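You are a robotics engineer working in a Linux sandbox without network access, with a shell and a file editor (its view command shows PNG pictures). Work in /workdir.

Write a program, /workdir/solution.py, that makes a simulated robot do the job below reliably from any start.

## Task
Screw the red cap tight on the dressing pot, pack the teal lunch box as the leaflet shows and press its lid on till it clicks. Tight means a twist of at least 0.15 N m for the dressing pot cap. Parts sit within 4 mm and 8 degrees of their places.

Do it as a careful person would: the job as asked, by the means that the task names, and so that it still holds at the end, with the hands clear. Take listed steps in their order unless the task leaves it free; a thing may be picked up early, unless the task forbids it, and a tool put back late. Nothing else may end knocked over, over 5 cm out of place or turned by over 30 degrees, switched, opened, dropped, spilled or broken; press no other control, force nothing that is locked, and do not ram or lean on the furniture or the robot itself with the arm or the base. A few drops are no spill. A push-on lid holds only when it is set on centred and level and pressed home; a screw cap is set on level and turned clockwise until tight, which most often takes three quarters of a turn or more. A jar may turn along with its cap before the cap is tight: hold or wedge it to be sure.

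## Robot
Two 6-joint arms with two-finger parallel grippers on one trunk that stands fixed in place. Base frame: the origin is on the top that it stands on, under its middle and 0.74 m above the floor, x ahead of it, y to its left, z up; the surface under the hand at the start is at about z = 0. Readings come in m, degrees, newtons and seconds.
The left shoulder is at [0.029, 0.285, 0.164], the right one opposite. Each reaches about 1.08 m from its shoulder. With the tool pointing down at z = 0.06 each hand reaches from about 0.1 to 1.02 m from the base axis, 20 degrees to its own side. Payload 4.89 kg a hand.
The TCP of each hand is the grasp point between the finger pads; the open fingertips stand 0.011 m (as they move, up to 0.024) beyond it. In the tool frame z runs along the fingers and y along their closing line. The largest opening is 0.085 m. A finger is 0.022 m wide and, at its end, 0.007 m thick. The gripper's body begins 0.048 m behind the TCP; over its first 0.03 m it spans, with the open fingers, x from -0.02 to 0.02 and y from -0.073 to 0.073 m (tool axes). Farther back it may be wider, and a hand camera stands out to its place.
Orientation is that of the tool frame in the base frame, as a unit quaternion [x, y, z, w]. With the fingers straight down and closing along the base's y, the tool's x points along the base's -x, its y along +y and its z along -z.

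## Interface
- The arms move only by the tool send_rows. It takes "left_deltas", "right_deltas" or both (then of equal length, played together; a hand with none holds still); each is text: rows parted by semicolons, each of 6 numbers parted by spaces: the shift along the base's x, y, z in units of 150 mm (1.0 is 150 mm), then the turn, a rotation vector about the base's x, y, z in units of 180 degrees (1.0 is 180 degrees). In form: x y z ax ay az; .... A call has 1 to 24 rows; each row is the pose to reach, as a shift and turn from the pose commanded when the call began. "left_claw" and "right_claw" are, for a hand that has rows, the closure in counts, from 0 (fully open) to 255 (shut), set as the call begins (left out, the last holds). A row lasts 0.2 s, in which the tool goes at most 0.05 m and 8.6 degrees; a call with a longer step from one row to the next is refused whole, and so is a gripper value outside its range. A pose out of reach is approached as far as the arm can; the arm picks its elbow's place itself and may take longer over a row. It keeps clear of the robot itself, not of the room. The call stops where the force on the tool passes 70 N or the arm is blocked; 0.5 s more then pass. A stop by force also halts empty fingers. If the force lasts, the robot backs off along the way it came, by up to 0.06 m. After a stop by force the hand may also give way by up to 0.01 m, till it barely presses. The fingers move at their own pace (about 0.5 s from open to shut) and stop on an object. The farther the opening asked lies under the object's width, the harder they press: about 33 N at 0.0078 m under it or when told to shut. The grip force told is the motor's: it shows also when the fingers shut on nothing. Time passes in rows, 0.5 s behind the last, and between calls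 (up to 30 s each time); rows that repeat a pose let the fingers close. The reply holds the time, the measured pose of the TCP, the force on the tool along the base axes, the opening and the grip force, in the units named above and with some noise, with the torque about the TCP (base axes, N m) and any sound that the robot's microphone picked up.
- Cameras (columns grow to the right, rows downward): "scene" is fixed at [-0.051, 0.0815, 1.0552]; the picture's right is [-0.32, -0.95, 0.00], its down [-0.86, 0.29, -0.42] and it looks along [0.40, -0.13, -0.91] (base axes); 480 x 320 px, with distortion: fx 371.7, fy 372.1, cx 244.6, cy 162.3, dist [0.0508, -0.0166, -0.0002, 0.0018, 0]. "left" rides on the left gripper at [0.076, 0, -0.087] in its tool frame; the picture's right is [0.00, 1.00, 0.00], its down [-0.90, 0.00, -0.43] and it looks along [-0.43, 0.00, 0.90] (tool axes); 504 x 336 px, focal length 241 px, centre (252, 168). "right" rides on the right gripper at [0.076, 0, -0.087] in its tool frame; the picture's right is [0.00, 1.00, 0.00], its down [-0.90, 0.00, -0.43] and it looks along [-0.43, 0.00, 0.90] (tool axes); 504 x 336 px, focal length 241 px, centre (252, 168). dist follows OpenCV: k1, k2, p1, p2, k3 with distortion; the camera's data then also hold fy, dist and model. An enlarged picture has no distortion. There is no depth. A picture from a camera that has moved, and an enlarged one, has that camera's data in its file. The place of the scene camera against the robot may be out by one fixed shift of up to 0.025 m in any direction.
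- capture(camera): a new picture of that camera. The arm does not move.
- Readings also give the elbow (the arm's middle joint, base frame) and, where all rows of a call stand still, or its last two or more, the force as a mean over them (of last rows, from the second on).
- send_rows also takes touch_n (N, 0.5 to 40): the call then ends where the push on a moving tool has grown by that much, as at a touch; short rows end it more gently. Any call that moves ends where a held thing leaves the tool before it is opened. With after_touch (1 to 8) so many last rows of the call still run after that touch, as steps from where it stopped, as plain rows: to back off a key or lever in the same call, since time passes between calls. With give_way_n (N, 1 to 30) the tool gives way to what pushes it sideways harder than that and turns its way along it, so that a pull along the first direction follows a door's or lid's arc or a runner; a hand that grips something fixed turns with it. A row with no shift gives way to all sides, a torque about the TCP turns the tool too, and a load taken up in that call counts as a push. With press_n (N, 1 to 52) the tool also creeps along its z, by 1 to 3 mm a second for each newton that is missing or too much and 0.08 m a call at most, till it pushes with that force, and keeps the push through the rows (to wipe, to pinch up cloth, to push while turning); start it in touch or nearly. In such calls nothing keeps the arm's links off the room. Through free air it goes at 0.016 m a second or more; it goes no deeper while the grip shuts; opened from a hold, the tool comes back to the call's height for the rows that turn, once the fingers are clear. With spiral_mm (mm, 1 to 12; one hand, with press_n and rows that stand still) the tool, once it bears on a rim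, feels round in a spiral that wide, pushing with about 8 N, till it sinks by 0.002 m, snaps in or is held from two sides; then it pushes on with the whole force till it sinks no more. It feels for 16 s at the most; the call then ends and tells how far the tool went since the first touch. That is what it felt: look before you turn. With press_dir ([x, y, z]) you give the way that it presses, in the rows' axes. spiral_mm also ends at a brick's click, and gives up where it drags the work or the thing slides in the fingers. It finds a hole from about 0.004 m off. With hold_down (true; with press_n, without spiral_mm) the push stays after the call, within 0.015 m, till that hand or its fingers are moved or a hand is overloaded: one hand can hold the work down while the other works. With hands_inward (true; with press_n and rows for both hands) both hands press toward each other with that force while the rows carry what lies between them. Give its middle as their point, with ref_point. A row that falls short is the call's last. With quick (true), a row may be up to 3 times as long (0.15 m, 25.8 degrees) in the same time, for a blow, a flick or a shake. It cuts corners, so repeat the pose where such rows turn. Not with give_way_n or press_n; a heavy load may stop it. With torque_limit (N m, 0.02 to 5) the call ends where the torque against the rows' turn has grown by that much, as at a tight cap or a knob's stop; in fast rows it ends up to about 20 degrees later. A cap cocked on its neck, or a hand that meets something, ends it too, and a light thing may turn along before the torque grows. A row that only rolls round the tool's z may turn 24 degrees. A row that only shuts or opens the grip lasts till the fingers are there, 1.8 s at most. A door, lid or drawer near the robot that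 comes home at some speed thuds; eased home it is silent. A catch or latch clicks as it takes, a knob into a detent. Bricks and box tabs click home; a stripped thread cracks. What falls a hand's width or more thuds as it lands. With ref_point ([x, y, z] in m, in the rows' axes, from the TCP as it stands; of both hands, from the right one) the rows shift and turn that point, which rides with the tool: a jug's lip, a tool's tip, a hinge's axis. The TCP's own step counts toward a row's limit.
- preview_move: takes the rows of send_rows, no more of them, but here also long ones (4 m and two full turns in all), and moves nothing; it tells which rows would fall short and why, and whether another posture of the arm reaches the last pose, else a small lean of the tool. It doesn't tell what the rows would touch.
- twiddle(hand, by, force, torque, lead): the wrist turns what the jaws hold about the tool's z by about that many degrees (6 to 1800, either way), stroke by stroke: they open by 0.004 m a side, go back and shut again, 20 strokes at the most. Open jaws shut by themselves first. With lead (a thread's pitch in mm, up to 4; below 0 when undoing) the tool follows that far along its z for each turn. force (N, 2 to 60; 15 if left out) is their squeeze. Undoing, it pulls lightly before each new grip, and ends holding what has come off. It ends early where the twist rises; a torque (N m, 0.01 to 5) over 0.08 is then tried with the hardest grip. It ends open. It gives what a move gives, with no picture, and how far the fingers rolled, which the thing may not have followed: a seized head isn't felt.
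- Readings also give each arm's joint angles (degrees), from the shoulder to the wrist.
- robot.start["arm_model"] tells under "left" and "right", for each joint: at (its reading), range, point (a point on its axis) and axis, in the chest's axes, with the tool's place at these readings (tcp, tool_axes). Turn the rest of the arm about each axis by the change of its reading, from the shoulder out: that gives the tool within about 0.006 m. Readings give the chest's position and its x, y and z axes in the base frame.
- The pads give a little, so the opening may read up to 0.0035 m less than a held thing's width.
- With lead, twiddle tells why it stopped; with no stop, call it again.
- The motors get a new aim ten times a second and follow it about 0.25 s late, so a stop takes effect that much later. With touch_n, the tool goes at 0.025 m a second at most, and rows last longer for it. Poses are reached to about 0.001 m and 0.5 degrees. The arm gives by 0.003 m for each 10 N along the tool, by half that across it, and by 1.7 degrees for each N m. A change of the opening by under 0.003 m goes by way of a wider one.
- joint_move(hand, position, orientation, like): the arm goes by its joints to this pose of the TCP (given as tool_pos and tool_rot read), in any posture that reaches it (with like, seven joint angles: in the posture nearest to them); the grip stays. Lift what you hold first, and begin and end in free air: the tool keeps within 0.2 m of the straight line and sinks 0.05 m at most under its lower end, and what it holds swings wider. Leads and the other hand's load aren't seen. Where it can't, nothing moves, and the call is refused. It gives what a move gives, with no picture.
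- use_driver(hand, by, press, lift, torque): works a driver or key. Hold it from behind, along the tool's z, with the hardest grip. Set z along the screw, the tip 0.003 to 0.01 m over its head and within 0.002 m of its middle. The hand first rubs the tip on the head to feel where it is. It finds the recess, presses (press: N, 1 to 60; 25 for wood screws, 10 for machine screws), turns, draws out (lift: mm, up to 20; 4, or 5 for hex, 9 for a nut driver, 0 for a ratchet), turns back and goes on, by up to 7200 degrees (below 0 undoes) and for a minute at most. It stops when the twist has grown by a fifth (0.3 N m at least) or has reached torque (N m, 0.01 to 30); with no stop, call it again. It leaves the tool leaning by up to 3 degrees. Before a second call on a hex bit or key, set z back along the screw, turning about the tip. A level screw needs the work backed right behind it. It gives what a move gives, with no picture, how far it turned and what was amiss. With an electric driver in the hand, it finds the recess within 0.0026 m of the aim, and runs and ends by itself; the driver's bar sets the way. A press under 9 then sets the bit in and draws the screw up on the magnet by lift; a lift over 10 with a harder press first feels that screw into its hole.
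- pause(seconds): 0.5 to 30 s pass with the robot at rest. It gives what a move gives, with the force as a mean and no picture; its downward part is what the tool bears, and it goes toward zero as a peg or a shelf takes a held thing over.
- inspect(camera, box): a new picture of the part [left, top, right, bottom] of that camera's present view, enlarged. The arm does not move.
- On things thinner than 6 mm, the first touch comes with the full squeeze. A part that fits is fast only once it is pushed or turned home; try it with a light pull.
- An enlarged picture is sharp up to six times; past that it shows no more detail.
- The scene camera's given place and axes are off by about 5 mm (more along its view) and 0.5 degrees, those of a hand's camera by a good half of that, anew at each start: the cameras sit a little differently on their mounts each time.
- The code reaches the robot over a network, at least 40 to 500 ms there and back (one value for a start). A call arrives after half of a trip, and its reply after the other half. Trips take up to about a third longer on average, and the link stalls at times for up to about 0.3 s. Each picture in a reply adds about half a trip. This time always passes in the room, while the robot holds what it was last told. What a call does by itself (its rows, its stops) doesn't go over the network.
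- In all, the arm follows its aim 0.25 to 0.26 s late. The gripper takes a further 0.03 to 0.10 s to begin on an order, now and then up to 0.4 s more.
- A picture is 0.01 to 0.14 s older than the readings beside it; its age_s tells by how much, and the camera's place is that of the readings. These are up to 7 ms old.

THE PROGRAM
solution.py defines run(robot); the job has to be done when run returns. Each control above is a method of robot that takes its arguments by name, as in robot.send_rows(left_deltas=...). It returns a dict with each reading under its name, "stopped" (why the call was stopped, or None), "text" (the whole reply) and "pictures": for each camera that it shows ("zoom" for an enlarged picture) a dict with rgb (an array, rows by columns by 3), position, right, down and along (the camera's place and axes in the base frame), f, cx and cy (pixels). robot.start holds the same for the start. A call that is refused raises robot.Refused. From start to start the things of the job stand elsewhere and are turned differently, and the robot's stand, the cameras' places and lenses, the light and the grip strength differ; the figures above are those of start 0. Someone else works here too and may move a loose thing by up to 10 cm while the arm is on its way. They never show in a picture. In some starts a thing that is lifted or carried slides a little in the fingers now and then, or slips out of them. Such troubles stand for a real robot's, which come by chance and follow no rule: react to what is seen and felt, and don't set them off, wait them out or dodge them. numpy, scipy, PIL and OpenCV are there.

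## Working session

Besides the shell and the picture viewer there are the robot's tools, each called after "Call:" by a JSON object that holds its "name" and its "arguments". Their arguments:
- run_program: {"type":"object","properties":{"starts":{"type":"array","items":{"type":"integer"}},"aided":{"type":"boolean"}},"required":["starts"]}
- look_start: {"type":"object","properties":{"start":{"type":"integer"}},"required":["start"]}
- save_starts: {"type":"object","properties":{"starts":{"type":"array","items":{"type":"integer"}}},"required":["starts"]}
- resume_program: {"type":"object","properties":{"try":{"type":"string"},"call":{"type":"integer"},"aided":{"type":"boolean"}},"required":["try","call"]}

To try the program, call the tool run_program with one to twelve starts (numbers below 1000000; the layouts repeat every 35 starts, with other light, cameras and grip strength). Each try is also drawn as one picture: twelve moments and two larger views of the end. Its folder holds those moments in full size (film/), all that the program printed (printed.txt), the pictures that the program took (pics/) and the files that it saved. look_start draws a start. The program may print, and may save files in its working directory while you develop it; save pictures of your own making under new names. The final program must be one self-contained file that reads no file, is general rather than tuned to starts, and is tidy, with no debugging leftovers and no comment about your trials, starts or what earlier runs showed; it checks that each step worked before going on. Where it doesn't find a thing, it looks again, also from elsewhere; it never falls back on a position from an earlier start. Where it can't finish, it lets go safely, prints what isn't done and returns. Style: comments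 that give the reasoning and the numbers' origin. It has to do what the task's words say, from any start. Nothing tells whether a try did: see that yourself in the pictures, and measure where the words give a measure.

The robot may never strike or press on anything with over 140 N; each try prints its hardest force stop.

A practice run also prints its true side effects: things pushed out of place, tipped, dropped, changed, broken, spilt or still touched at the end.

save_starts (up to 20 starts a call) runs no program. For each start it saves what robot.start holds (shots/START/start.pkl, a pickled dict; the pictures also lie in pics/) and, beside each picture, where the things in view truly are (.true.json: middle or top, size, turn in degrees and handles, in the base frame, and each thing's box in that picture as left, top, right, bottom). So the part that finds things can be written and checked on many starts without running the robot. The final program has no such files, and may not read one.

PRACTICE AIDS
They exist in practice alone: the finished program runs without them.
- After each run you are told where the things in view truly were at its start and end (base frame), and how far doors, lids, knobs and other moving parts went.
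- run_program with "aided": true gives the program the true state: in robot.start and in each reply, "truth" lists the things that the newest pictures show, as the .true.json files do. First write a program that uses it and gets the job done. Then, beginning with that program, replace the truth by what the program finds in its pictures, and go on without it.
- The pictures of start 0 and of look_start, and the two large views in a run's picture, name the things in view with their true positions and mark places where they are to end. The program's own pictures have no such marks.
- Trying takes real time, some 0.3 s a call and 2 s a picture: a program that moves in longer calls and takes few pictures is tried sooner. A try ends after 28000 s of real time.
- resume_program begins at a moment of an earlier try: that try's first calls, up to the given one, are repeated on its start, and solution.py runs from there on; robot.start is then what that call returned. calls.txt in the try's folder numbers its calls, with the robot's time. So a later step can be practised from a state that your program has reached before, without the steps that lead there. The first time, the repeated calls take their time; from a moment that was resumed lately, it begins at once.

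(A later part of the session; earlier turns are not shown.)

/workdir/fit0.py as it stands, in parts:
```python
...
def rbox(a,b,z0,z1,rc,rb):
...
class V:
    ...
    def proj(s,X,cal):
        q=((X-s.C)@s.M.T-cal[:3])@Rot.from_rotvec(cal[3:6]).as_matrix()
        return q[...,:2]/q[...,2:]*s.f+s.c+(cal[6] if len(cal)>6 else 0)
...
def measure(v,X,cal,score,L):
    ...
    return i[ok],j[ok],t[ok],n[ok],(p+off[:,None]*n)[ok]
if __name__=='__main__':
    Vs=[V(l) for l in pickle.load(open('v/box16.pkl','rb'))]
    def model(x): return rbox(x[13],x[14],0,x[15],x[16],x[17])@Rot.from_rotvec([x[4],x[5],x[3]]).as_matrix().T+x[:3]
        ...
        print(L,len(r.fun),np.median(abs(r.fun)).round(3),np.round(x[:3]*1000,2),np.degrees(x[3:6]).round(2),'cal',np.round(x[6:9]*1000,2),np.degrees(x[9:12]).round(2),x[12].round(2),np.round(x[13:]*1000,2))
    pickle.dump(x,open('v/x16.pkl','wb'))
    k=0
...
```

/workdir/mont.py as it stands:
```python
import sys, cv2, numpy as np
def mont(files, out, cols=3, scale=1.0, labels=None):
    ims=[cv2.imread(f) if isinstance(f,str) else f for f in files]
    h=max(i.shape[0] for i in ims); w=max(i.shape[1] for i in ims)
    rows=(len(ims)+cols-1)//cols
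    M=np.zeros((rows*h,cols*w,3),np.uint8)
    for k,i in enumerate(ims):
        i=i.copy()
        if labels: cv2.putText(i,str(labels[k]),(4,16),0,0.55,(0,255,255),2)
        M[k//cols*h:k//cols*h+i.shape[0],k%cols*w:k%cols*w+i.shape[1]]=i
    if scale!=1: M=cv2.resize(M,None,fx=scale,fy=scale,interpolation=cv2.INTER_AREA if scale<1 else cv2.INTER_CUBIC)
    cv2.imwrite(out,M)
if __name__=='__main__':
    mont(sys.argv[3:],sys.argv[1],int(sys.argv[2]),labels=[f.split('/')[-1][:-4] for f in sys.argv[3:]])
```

```bash
cd /workdir; cat > fit1.py <<'E'
from fit0 import *
from mont import mont
Vs=[V(l) for l in pickle.load(open('v/box16.pkl','rb'))]
x=pickle.load(open('v/x16.pkl','rb')); x[2]=0; x[15]=0.066
def model(x): return rbox(x[13],x[14],0,x[15],x[16],x[17])@Rot.from_rotvec([x[4],x[5],x[3]]).as_matrix().T+x[:3]
for L in (6,4,3):
    M=[measure(v,model(x),x[6:13],teal,L) for v in Vs]
    def res(x):
        X=model(x)
        return np.concatenate([((v.proj(X[i]*(1-t[:,None])+X[j]*t[:,None],x[6:13])-q)*n).sum(1) for v,(i,j,t,n,q) in zip(Vs,M)]+[x[4:6]*1e5,[(x[17]-0.001)*1e4,x[2]*1e6,(x[15]-0.066)*1e6]])
    r=least_squares(res,x,loss='soft_l1',f_scale=0.4,x_scale='jac'); x=r.x
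    print(L,len(r.fun),np.median(abs(r.fun)).round(3),np.round(x[:3]*1000,2),np.degrees(x[3:6]).round(2),'cal',np.round(x[6:9]*1000,2),np.degrees(x[9:12]).round(2),x[12].round(2),np.round(x[13:]*1000,2))
pickle.dump(x,open('v/x16b.pkl','wb'))
Rb=Rot.from_rotvec([0,0,x[3]]).as_matrix()
def samp(v,P):
    uv=v.proj(P@Rb.T+x[:3],x[6:13]).astype(np.float32)
    g=cv2.remap(v.rgb[:,:,1].astype(np.float32),uv[...,0],uv[...,1],cv2.INTER_LINEAR,borderValue=np.nan)
    return g
# slices: sum over views of |gradient| along the slice's horizontal direction
def slice_(axis,lo,hi,rng):
    h=np.arange(rng[0],rng[1],0.2)/1000; z=np.arange(70,-4,-0.2)/1000
    acc=[];
    for v in Vs:
        G=[]
        for w in np.linspace(lo,hi,8)/1000:
            H,Z=np.meshgrid(h,z); W=np.full_like(H,w)
            G.append(samp(v,np.stack([H,W,Z] if axis==0 else [W,H,Z],-1)))
        g=np.log(np.mean(G,0)+5); acc.append(g-cv2.blur(g,(41,1)))
    a=np.nanmean(acc,0); im=np.clip(128+a*500,0,255).astype(np.uint8); im=cv2.cvtColor(im,cv2.COLOR_GRAY2BGR)
    for t in range(-100,101,10):
        c=int((t-rng[0])*5); cv2.line(im,(c,0),(c,6),(0,255,255)); cv2.putText(im,str(t),(c-10,18),0,0.35,(0,255,255))
    for t in range(0,70,10):
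        c=int((70-t)*5); cv2.line(im,(0,c),(1100,c),(255,160,0)) if 0 else None; cv2.putText(im,'-'+str(t),(0,c+4),0,0.35,(0,255,255))
    return im
def top(z):
    X,Y=np.meshgrid(np.arange(-105,105,0.2)/1000,np.arange(72,-72,-0.2)/1000)
    a=np.nanmean([np.log(samp(v,np.stack([X,Y,X*0+z/1000],-1))+5) for v in Vs],0)
    im=cv2.cvtColor(np.clip(np.exp(a)*1.5,0,255).astype(np.uint8),cv2.COLOR_GRAY2BGR)
    for t in range(-100,101,10): cv2.putText(im,str(t),(int((t+105)*5)-10,18),0,0.35,(0,255,255))
    for t in range(-70,71,10): cv2.putText(im,str(t),(0,int((72-t)*5)+4),0,0.35,(0,255,255))
    return im
if __name__=='__main__':
    mont([slice_(0,44,58,(-105,105)),slice_(0,-28,-5,(-105,105)),slice_(0,8,16,(-105,105)),np.hstack([slice_(1,-80,-62,(-72,72))]),slice_(1,58,72,(-72,72))],'v/a.png',1,0.9)
E
python3 fit1.py 2>/dev/null
```

```text
6 2825 0.192 [372.63 -56.16  -0.  ] [-108.36    0.     -0.  ] cal [-2.94  3.5   0.68] [0.02 0.22 0.14] -0.52 [100.97  68.23  66.     6.29   2.18]
4 2865 0.197 [372.63 -56.16  -0.  ] [-108.32    0.     -0.  ] cal [-2.96  3.55  0.63] [0.03 0.23 0.1 ] -0.53 [101.    68.25  66.     6.3    2.19]
3 2873 0.197 [372.63 -56.16  -0.  ] [-108.31    0.     -0.  ] cal [-2.96  3.54  0.62] [0.03 0.23 0.1 ] -0.54 [101.    68.25  66.     6.31   2.18]
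```

View /workdir/v/a.png

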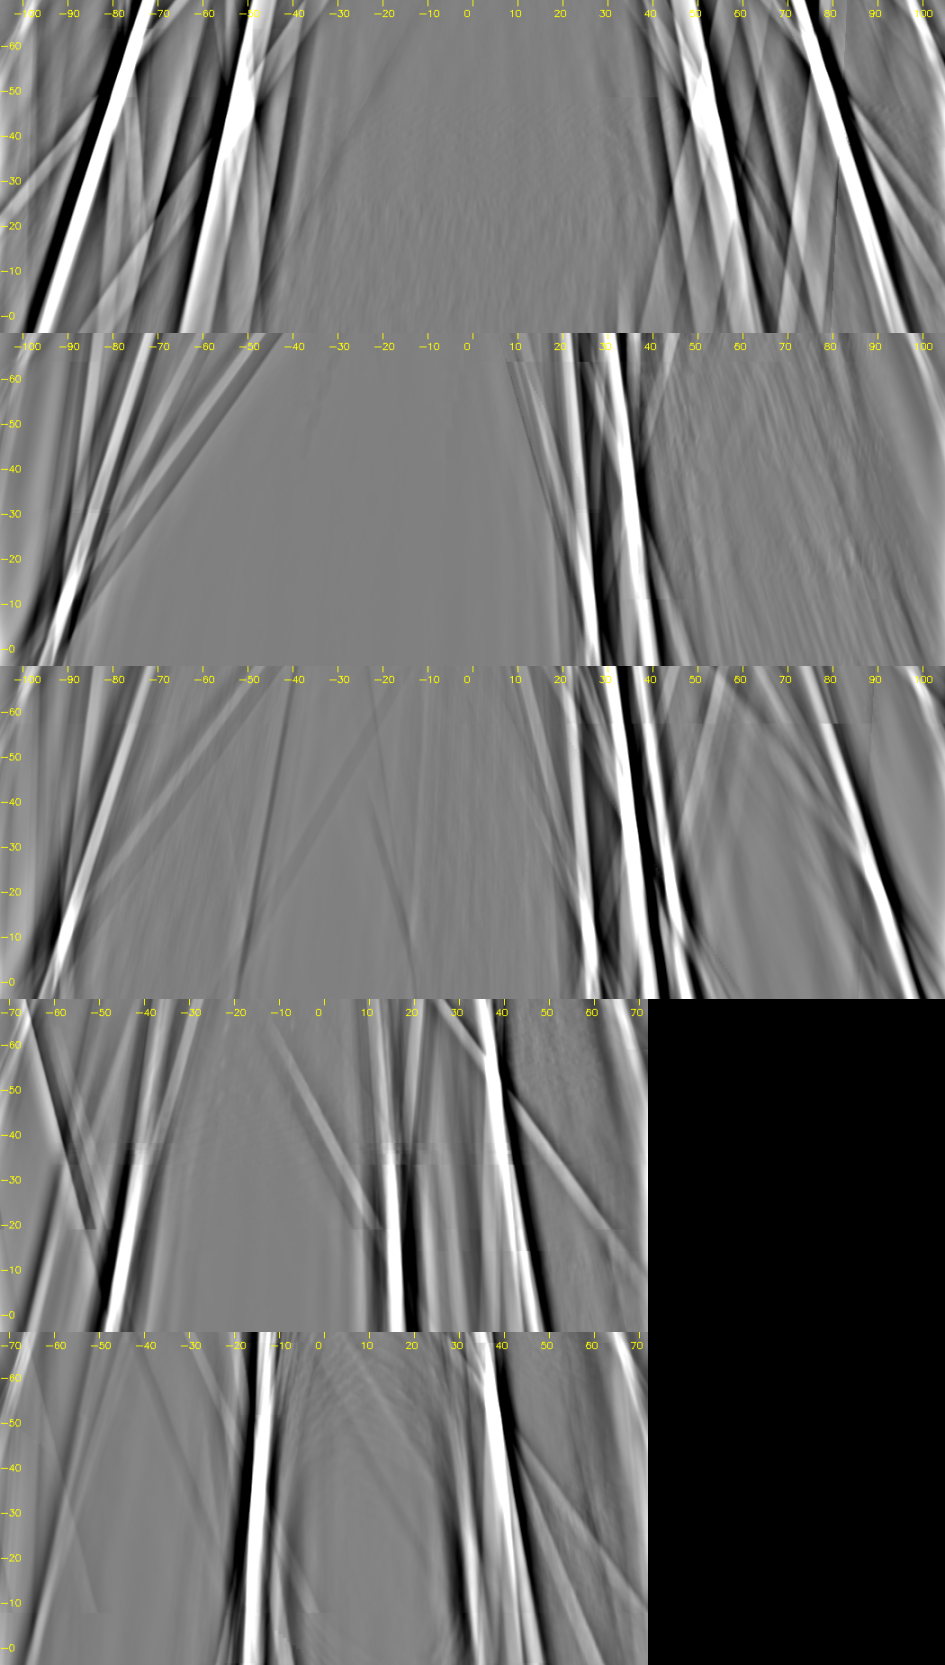

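```bash
cd /workdir; cat > fit2.py <<'E'
from fit0 import *
import fit0
Vs=[V(l) for l in pickle.load(open('v/box16.pkl','rb'))]
def proj(s,X,cal):
    q=((X-s.C)@s.M.T-cal[:3])@Rot.from_rotvec(cal[3:6]).as_matrix()
    return q[...,:2]/q[...,2:]*s.f*(1+cal[6])+s.c-0.5
V.proj=proj
def model(x): return rbox(x[13],x[14],x[2],x[15],x[16],x[17])@Rot.from_rotvec([x[4],x[5],x[3]]).as_matrix().T+[x[0],x[1],0]
for name,free in [('size+top',[13,14,15]),('f',[12]),('none',[]),('all',[12,13,14,15,2]),('size',[13,14]),('f+size',[12,13,14])]:
    x=pickle.load(open('v/x16b.pkl','rb')); x[12]=0; x[13:16]=0.1,0.0675,0.066; x[17]=0.001; x[2]=0; x[4:6]=0
    fr=[0,1,3,6,7,8,9,10,11,16]+free
    for L in (4,3):
        M=[measure(v,model(x),x[6:13],teal,L) for v in Vs]
        def res(y):
            z=x.copy(); z[fr]=y; X=model(z)
            return np.concatenate([((v.proj(X[i]*(1-t[:,None])+X[j]*t[:,None],z[6:13])-q)*n).sum(1) for v,(i,j,t,n,q) in zip(Vs,M)])
        r=least_squares(res,x[fr],loss='soft_l1',f_scale=0.4,x_scale='jac'); x[fr]=r.x
    print(name,len(r.fun),round(r.cost,1),np.median(abs(r.fun)).round(3),np.round(x[:3]*1000,2),np.degrees(x[3]).round(2),'cal',np.round(x[6:9]*1000,2),np.degrees(x[9:12]).round(2),x[12].round(4),np.round(x[13:]*1000,2))
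    if name=='none':
        ims=[]
        k=0
        for v,(i,j,t,n,q) in zip(Vs,M):
            im=v.rgb[:,:,::-1].copy()
            for a,b,e in zip(q,n,r.fun[k:k+len(q)]): cv2.line(im,tuple(int(u) for u in a),tuple(int(u) for u in a-b*e*15),(0,0,255))
            k+=len(q); ims.append(im)
        from mont import mont
        mont([ims[i] for i in (0,3,6,9,12,21)],'v/a.png',3)
E
python3 fit2.py
```

```text
size+top 2870 93.5 0.186 [372.64 -56.15   0.  ] -108.42 cal [-2.89  3.49  1.96] [0.08 0.19 0.2 ] 0.0 [100.5   67.88  64.9    6.18   1.  ]
f 2872 184.0 0.261 [372.65 -56.13   0.  ] -107.78 cal [-3.32  3.39  3.1 ] [ 0.04  0.43 -0.42] -0.0041 [100.    67.5   66.     5.97   1.  ]
none 2870 184.5 0.277 [372.65 -56.13   0.  ] -107.79 cal [-3.27  3.26  2.14] [ 0.01  0.42 -0.4 ] 0.0 [100.    67.5   66.     5.98   1.  ]
all 2877 94.6 0.185 [372.64 -56.15  10.41] -108.42 cal [-2.87  3.38  2.01] [0.07 0.19 0.2 ] 0.001 [100.4   67.81  64.85   6.18   1.  ]
size 2871 128.8 0.211 [372.64 -56.17   0.  ] -108.18 cal [-3.01  4.41 -2.83] [ 0.03  0.26 -0.03] 0.0 [102.12  68.95  66.     6.2    1.  ]
f+size 2873 123.0 0.216 [372.65 -56.18   0.  ] -108.19 cal [-3.08  4.63 -1.59] [ 0.07  0.28 -0.02] -0.0065 [102.23  69.04  66.     6.24   1.  ]
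```

View /workdir/v/a.png

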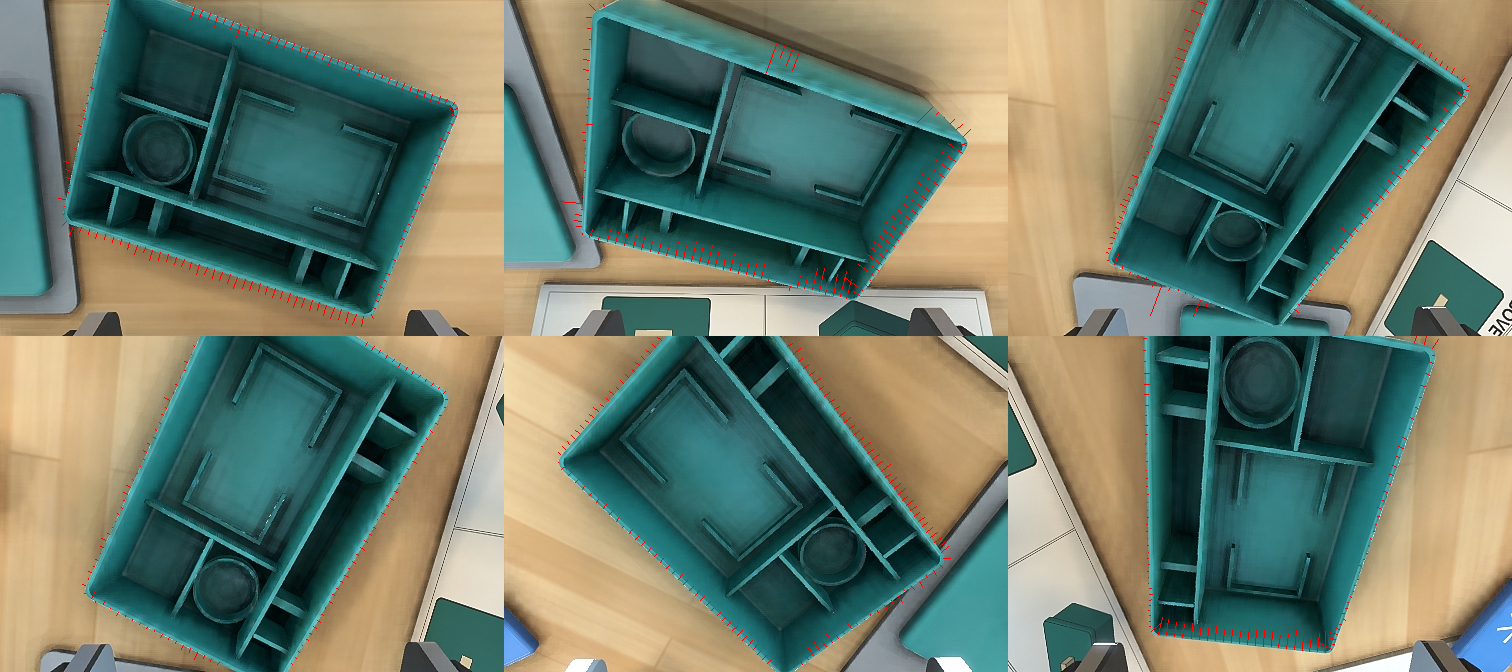

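```bash
cd /workdir; cat > fit3.py <<'E'
from fit0 import *
L_=pickle.load(open('v/box16.pkl','rb'))
def proj(s,X,cal):
    q=((X-s.C)@s.M.T-cal[:3])@Rot.from_rotvec(cal[3:6]).as_matrix()
    return q[...,:2]/q[...,2:]*s.f*(1+cal[6])+s.c-0.5
V.proj=proj
MT=np.array([[0,1,0],[-0.9027,0,-0.4303],[-0.4303,0,0.9027]])
def model(x): return rbox(x[13],x[14],x[2],x[15],x[16],x[17])@Rot.from_rotvec([x[4],x[5],x[3]]).as_matrix().T+[x[0],x[1],0]
for mode in ('cam','toolpos','toolboth'):
  Vs=[V(l) for l in L_]
  for v in Vs:
    Rt=v.M.T@MT
    if mode=='toolboth': Rt=v.R.as_matrix(); v.M=MT@Rt.T
    if mode!='cam':
        if mode=='toolpos' and Vs.index(v)%3==0: print(np.round((v.C-v.P-Rt@[0.076,0,-0.087])*1000,1),np.round((Rot.from_matrix(Rt)*v.R.inv()).as_rotvec(degrees=True),2))
        v.C=v.P+Rt@[0.076,0,-0.087]
  for name,free in [('size+top',[13,14,15]),('size',[13,14])]:
    x=pickle.load(open('v/x16b.pkl','rb')); x[12]=0; x[13:16]=0.1,0.0675,0.066; x[17]=0.001; x[2]=0.008; x[4:6]=0
    fr=[0,1,3,6,7,8,9,10,11,16]+free
    for L in (4,3):
        M=[measure(v,model(x),x[6:13],teal,L) for v in Vs]
        def res(y):
            z=x.copy(); z[fr]=y; X=model(z)
            return np.concatenate([((v.proj(X[i]*(1-t[:,None])+X[j]*t[:,None],z[6:13])-q)*n).sum(1) for v,(i,j,t,n,q) in zip(Vs,M)])
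        r=least_squares(res,x[fr],loss='soft_l1',f_scale=0.4,x_scale='jac'); x[fr]=r.x
    print(mode,name,len(r.fun),round(r.cost,1),np.median(abs(r.fun)).round(3),np.round(x[:3]*1000,2),np.degrees(x[3]).round(2),'cal',np.round(x[6:9]*1000,2),np.degrees(x[9:12]).round(2),np.round(x[13:]*1000,2))
E
python3 fit3.py
```

```text
cam size+top 2877 97.0 0.185 [372.64 -56.15   8.  ] -108.42 cal [-2.89  3.47  1.99] [0.08 0.2  0.2 ] [100.49  67.87  64.89   6.19   1.  ]
cam size 2877 132.9 0.211 [372.64 -56.17   8.  ] -108.17 cal [-3.01  4.4  -2.88] [ 0.03  0.26 -0.04] [102.14  68.96  66.     6.21   1.  ]
[-1.1 -1.3 -1.2] [0.09 0.12 0.05]
[-0.8 -1.2 -1.3] [ 0.    0.11 -0.01]
[-1.  -0.8 -1.3] [-0.02  0.02  0.03]
[-0.9 -0.6 -1. ] [-0.08  0.07 -0.06]
[-0.2 -0.7 -1.2] [ 0.06  0.03 -0.03]
[-0.7 -0.5 -1.2] [ 0.01 -0.05 -0.06]
[-1.2 -0.8 -1. ] [ 0.    0.04 -0.03]
[-0.6 -1.4 -1.4] [-0.05  0.02 -0.05]
[-0.8 -1.3 -1.2] [ 0.02  0.01 -0.02]
[-0.2 -1.2 -1.2] [-0.03 -0.    0.02]
toolpos size+top 2876 81.5 0.148 [373.3  -55.15   8.  ] -108.71 cal [-2.59  2.73  2.77] [0.07 0.05 0.47] [100.2   67.67  65.82   6.01   1.  ]
toolpos size 2877 84.4 0.151 [373.31 -55.15   8.  ] -108.69 cal [-2.61  2.91  1.98] [0.06 0.06 0.44] [100.47  67.85  66.     6.01   1.  ]
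toolboth size+top 2880 156.3 0.237 [373.37 -55.15   8.  ] -109.2 cal [-1.99  2.95  2.7 ] [ 0.12 -0.18  0.93] [100.21  67.69  65.88   6.16   1.  ]
toolboth size 2881 156.2 0.239 [373.37 -55.15   8.  ] -109.19 cal [-1.99  3.08  2.13] [ 0.12 -0.18  0.92] [100.4   67.82  66.     6.16   1.  ]
```

```bash
cd /workdir; cat > fit4.py <<'E'
from fit0 import *
from mont import mont
MT=np.array([[0,1,0],[-0.9027,0,-0.4303],[-0.4303,0,0.9027]])
Vs=[V(l) for l in pickle.load(open('v/box16.pkl','rb'))]
for v in Vs: v.C=v.P+v.M.T@MT@[0.076,0,-0.087]
cal=np.r_[-2.59e-3,2.73e-3,2.77e-3,np.radians([0.07,0.05,0.47]),-0.5]
Rb=Rot.from_euler('z',-108.71,degrees=True).as_matrix(); t=np.array([0.3733,-0.05515,0])
def samp(v,P):
    uv=v.proj(P@Rb.T+t,cal).astype(np.float32)
    return cv2.remap(v.rgb[:,:,1].astype(np.float32),uv[...,0],uv[...,1],cv2.INTER_LINEAR,borderValue=np.nan)
def top(z,ids):
    X,Y=np.meshgrid(np.arange(-105,105,0.25)/1000,np.arange(72,-72,-0.25)/1000)
    a=np.nanmean([np.log(samp(Vs[i],np.stack([X,Y,X*0+z/1000],-1))+5) for i in ids],0)
    im=cv2.cvtColor(np.clip(np.exp(a)*1.5,0,255).astype(np.uint8),cv2.COLOR_GRAY2BGR)
    for k in range(-100,101,10): cv2.putText(im,str(k),(int((k+105)*4)-10,18),0,0.35,(0,255,255))
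    for k in range(-70,71,10): cv2.putText(im,str(k),(0,int((72-k)*4)+4),0,0.35,(0,255,255))
    return im
def ridge(name,axis,c,lo,hi,z0):
    # each view gives a ray through the bright top; intersect them
    A=[];B=[];W=[]
    for v in Vs:
        h=(c+np.arange(-6,6,0.05))/1000; w=np.linspace(lo,hi,20)/1000; H,Wd=np.meshgrid(h,w)
        g=samp(v,np.stack([H,Wd,H*0+z0/1000] if axis==0 else [Wd,H,H*0+z0/1000],-1)).mean(0)
        if np.isnan(g).any(): continue
        d=np.gradient(cv2.GaussianBlur(g[None],(0,0),3)[0]); i,j=d.argmax(),d.argmin()
        if not 30<j-i<130: continue
        C=(v.C-t)@Rb*1000; s=(C[axis]-c)/(C[2]-z0)
        A.append([1,-s]); B.append([h[i]*1000,h[j]*1000])
    A=np.array(A);B=np.array(B)
    r=least_squares(lambda p:np.r_[A@p[[0,2]]-B[:,0],A@p[[1,2]]-B[:,1]],np.array([c-1,c+1,0.]),loss='cauchy',f_scale=0.2)
    print(name,len(A),'edges',r.x[:2].round(1),'z',(z0+r.x[2]).round(1),np.median(abs(r.fun)).round(2))
for a in [('long',1,37.5,-30,20,55),('cross',0,36,-55,-25,35),('pot/chick',1,-15.5,50,85,35),('rest+',0,51,44,58,47),('rest-',0,-51,44,58,47),('stop+',0,76.5,44,58,55),('stop-',0,-76.5,44,58,55),('rail-x',0,-90,-35,5,11),('rail+x',0,26,-35,5,11),('rail-y',1,-46,-80,-60,11),('rail+y',1,16,-80,-60,11),('ringL',0,44,8,14,20),('ringR',0,91,8,14,20)]: ridge(*a)
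ids=range(30)
mont([top(11,ids),top(20,ids),top(35,ids),top(55,ids)],'v/a.png',2)
E
python3 fit4.py 2>/dev/null
```

```text
long 24 edges [35.9 38.6] z 53.4 0.06
cross 23 edges [33.2 36. ] z 35.7 0.06
pot/chick 20 edges [-16.  -13.2] z 35.6 0.04
rest+ 18 edges [48.3 54. ] z 45.8 0.04
rest- 20 edges [-54.  -48.3] z 45.8 0.08
stop+ 18 edges [74.8 77.5] z 55.8 0.04
stop- 18 edges [-77.6 -74.8] z 55.8 0.04
rail-x 18 edges [-91.1 -88.2] z 11.8 0.07
rail+x 28 edges [24.2 27. ] z 11.4 0.07
rail-y 17 edges [-46.  -43.1] z 11.8 0.05
rail+y 20 edges [14.1 17. ] z 11.5 0.1
ringL 12 edges [42.5 45. ] z 20.8 0.17
ringR 18 edges [88.3 90.9] z 21.2 0.06
```

View /workdir/v/a.png

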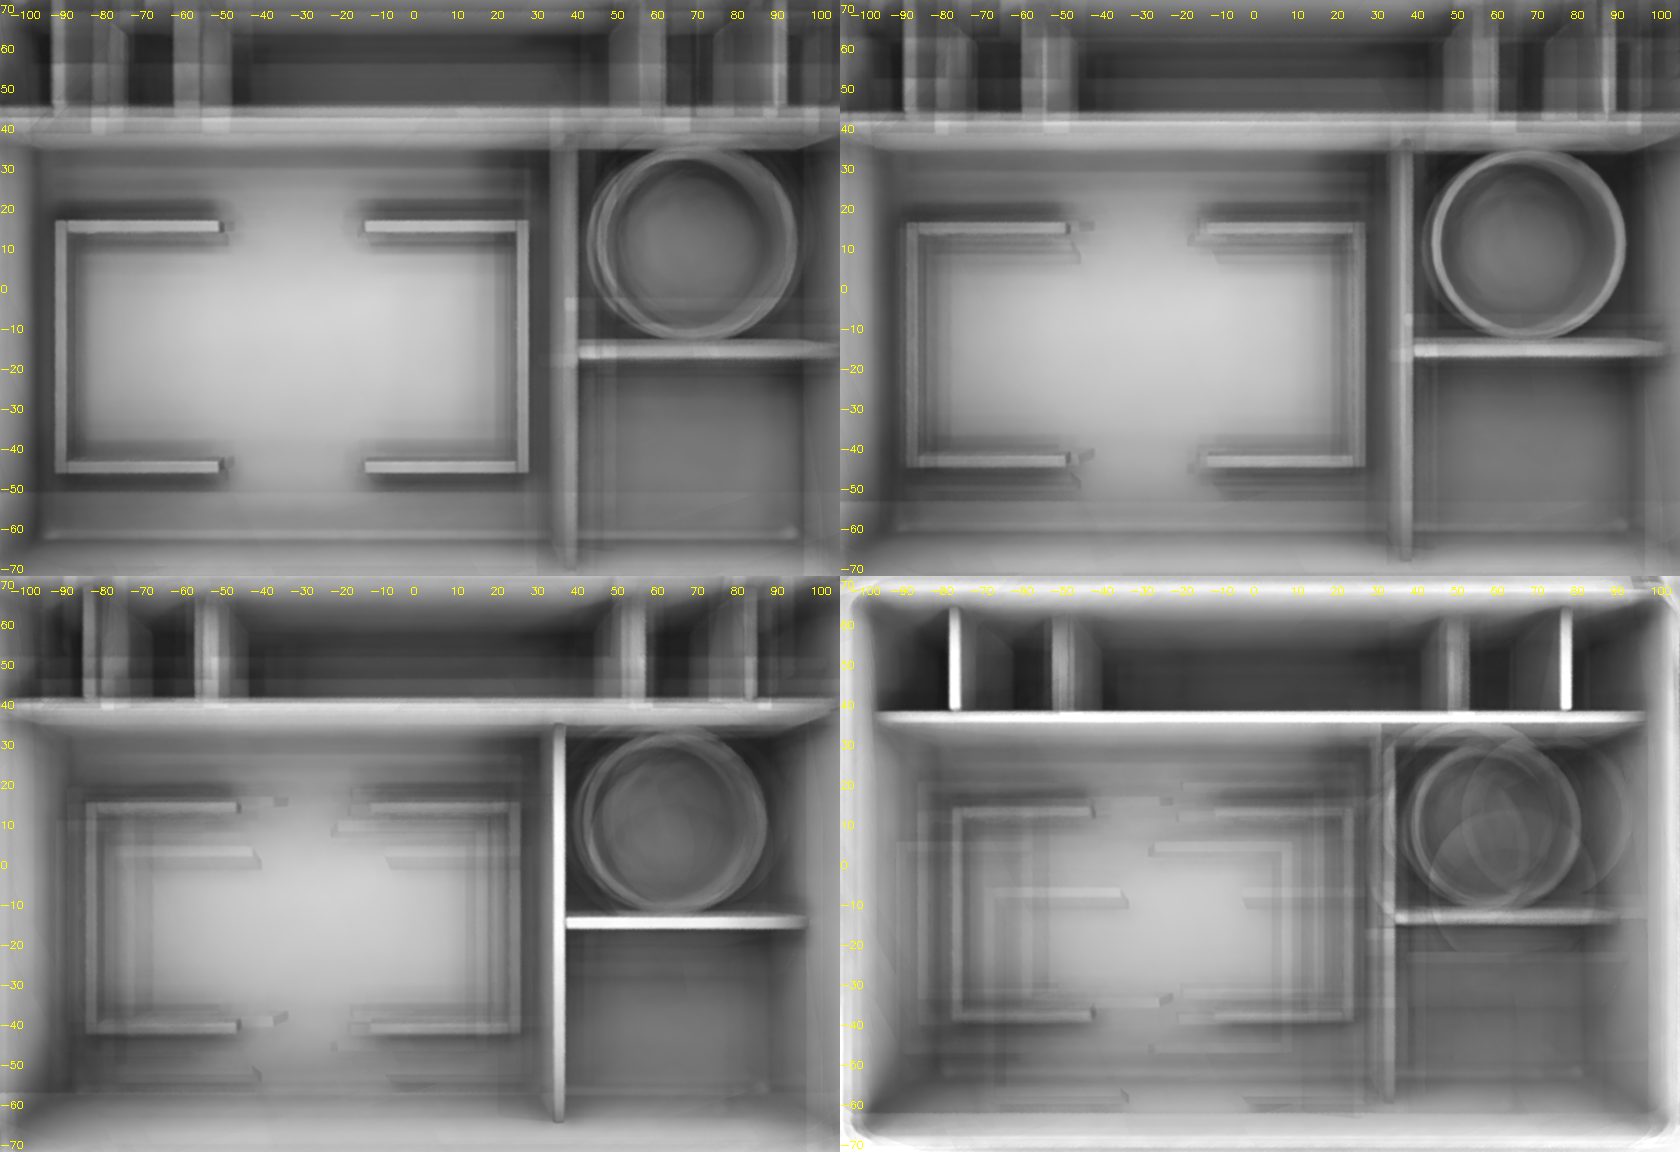

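```bash
cd /workdir; cat > room.py <<'E'
import pickle,numpy as np,cv2,json
from mont import mont
def cam(i):
    s=pickle.load(open(f'shots/{i}/start.pkl','rb')); return s,s['pictures']['scene']
def proj(p,X):
    M=np.array([p['right'],p['down'],p['along']]); q=(np.array(X,float)-p['position'])@M.T
    K=np.array([[p['f'],0,p['cx']],[0,p['fy'],p['cy']],[0,0,1]])
    return cv2.projectPoints(q.reshape(-1,3),np.zeros(3),np.zeros(3),K,p['dist'])[0][:,0]
def ray(p,uv):
    M=np.array([p['right'],p['down'],p['along']]);K=np.array([[p['f'],0,p['cx']],[0,p['fy'],p['cy']],[0,0,1]])
    n=cv2.undistortPoints(np.array([[uv]],float),K,p['dist'])[0,0]; d=np.r_[n,1]@M; return d/np.linalg.norm(d)
def tri(obs):
    A=np.zeros((3,3));b=np.zeros(3)
    for i,uv in obs:
        p=cam(i)[1]; d=ray(p,uv); N=np.eye(3)-np.outer(d,d); A+=N; b+=N@p['position']
    return np.linalg.solve(A,b).round(3)
def onz(i,uv,z):
    p=cam(i)[1]; d=ray(p,uv); return (p['position']+d*(z-p['position'][2])/d[2]).round(3)
if __name__=='__main__':
    ims=[]
    for i in (14,3,18,1):
        s,p=cam(i); im=cv2.resize(p['rgb'][:,:,::-1],None,fx=2,fy=2,interpolation=cv2.INTER_CUBIC)
        for z in np.arange(0,0.7,0.1):
            u=proj(p,[[0,0,z]])[0]*2; cv2.circle(im,(int(u[0]),int(u[1])),2,(0,255,255),-1)
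        ims.append(im)
    mont(ims,'v/a.png',2,labels=(14,3,18,1))
E
python3 room.py
```

```text
(no output)
```

View /workdir/v/a.png

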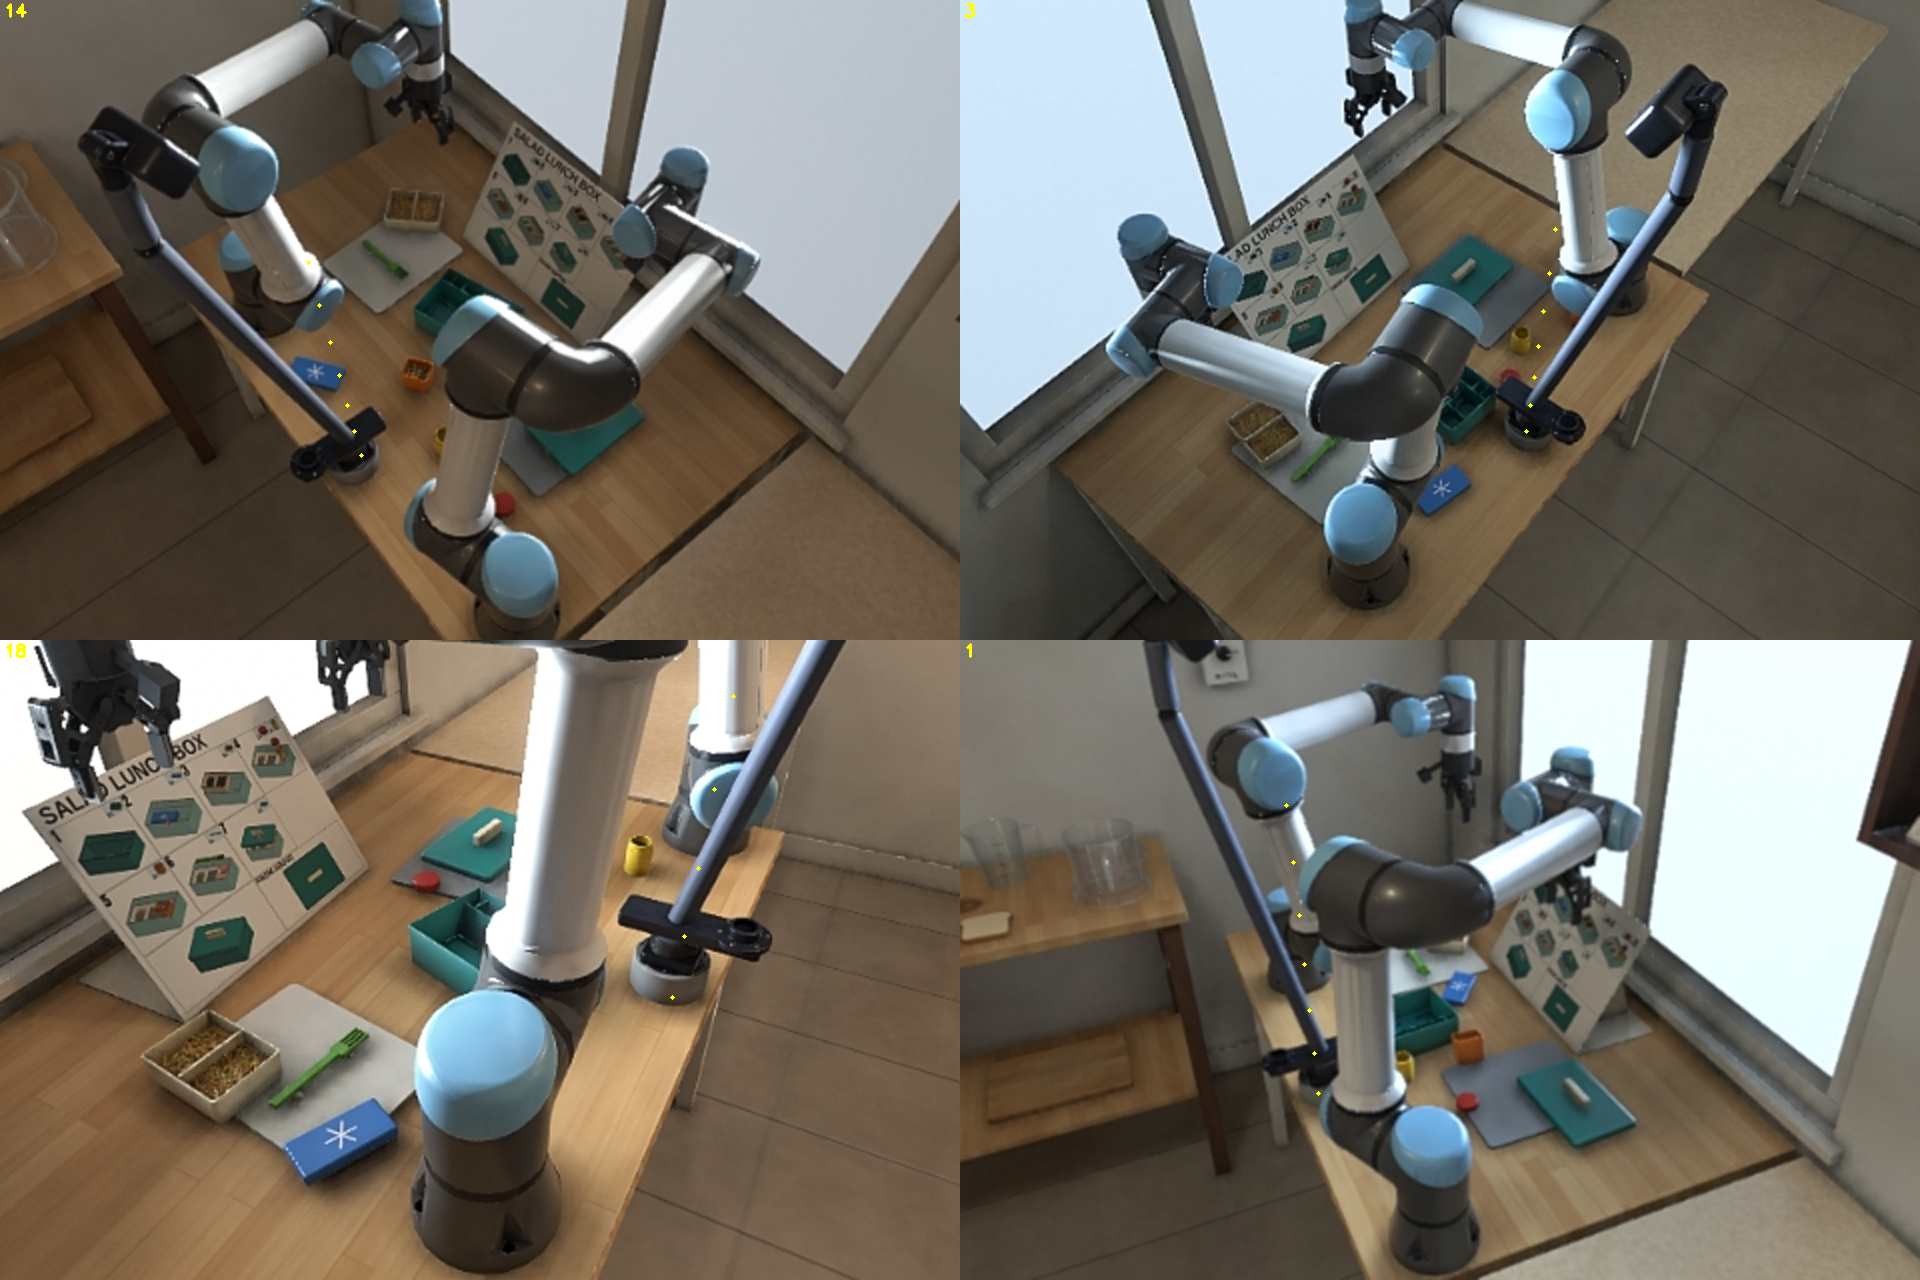

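```bash
cd /workdir; python3 -c "
from room import *
h=lambda u,v:(u/2,v/2)
print('pole foot',tri([(14,h(345,435)),(3,h(1540-960,400)),(18,h(680,915-640)),(1,h(1322-960,1048-640))]))
print('pole knee',tri([(14,h(147,245)),(3,h(1680-960,197)),(1,h(1170-960,712-640))]))
print('head',tri([(14,h(150,150)),(3,h(1665-960,110))]), tri([(14,h(192,180)),(3,h(1632-960,140))]))
print('bracket front',tri([(14,h(378,415)),(3,h(1503-960,387)),(18,h(622,905-640))]))
print('bracket back',tri([(14,h(295,465)),(3,h(1582-960,432)),(18,h(770,940-640))]))
print('leaflet top left s3', onz(3,h(1352-960,155),0.265),'foot',onz(3,h(1410-960,265),0), 'truth .567,.029')
print('s18 top',onz(18,h(268,697-640),0.265),onz(18,h(23,807-640),0.265),'foot',onz(18,h(367,862-640),0),onz(18,h(183,1022-640),0),'truth .621 .154')
print('table s3 (leaflet y .029,x .567)',onz(3,h(1057-960,465),0),onz(3,h(1707-960,295),0),onz(3,h(1445-960,148),0))
print('table s14 (.618,.111)',onz(14,h(180,258),0),onz(14,h(440,115),0),onz(14,h(808,432),0))
print('wall foot s3',onz(3,h(1175-960,600),-0.74),onz(3,h(1100-960,640),-0.74))
print('shelf s1',onz(1,h(1862-960,838-640),0.6),onz(1,h(1862-960,838-640),0.5),onz(1,h(1862-960,838-640),0.4))
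print('back table s1',onz(1,h(1188-960,905-640),0.15),onz(1,h(1222-960,1172-640),-0.74))
"
```

```text
pole foot [-0.002 -0.01   0.12 ]
pole knee [-0.166 -0.001  0.767]
head [-0.128  0.007  0.887] [-0.098  0.007  0.825]
bracket front [0.067 0.001 0.114]
bracket back [-0.113 -0.001  0.124]
leaflet top left s3 [ 0.627 -0.19   0.265] foot [ 0.479 -0.196  0.   ] truth .567,.029
s18 top [ 0.707 -0.093  0.265] [0.708 0.33  0.265] foot [ 0.571 -0.113  0.   ] [0.553 0.334 0.   ] truth .621 .154
table s3 (leaflet y .029,x .567) [ 0.689  0.645 -0.   ] [-0.115 -0.552  0.   ] [ 0.672 -0.569 -0.   ]
table s14 (.618,.111) [-0.045  0.677 -0.   ] [0.71  0.692 0.   ] [ 0.726 -0.511  0.   ]
wall foot s3 [ 0.644  0.624 -0.74 ] [ 0.715  0.811 -0.74 ]
shelf s1 [ 0.729 -0.456  0.6  ] [ 0.922 -0.298  0.5  ] [ 1.115 -0.14   0.4  ]
back table s1 [-0.132  0.596  0.15 ] [-0.172  0.625 -0.74 ]
```

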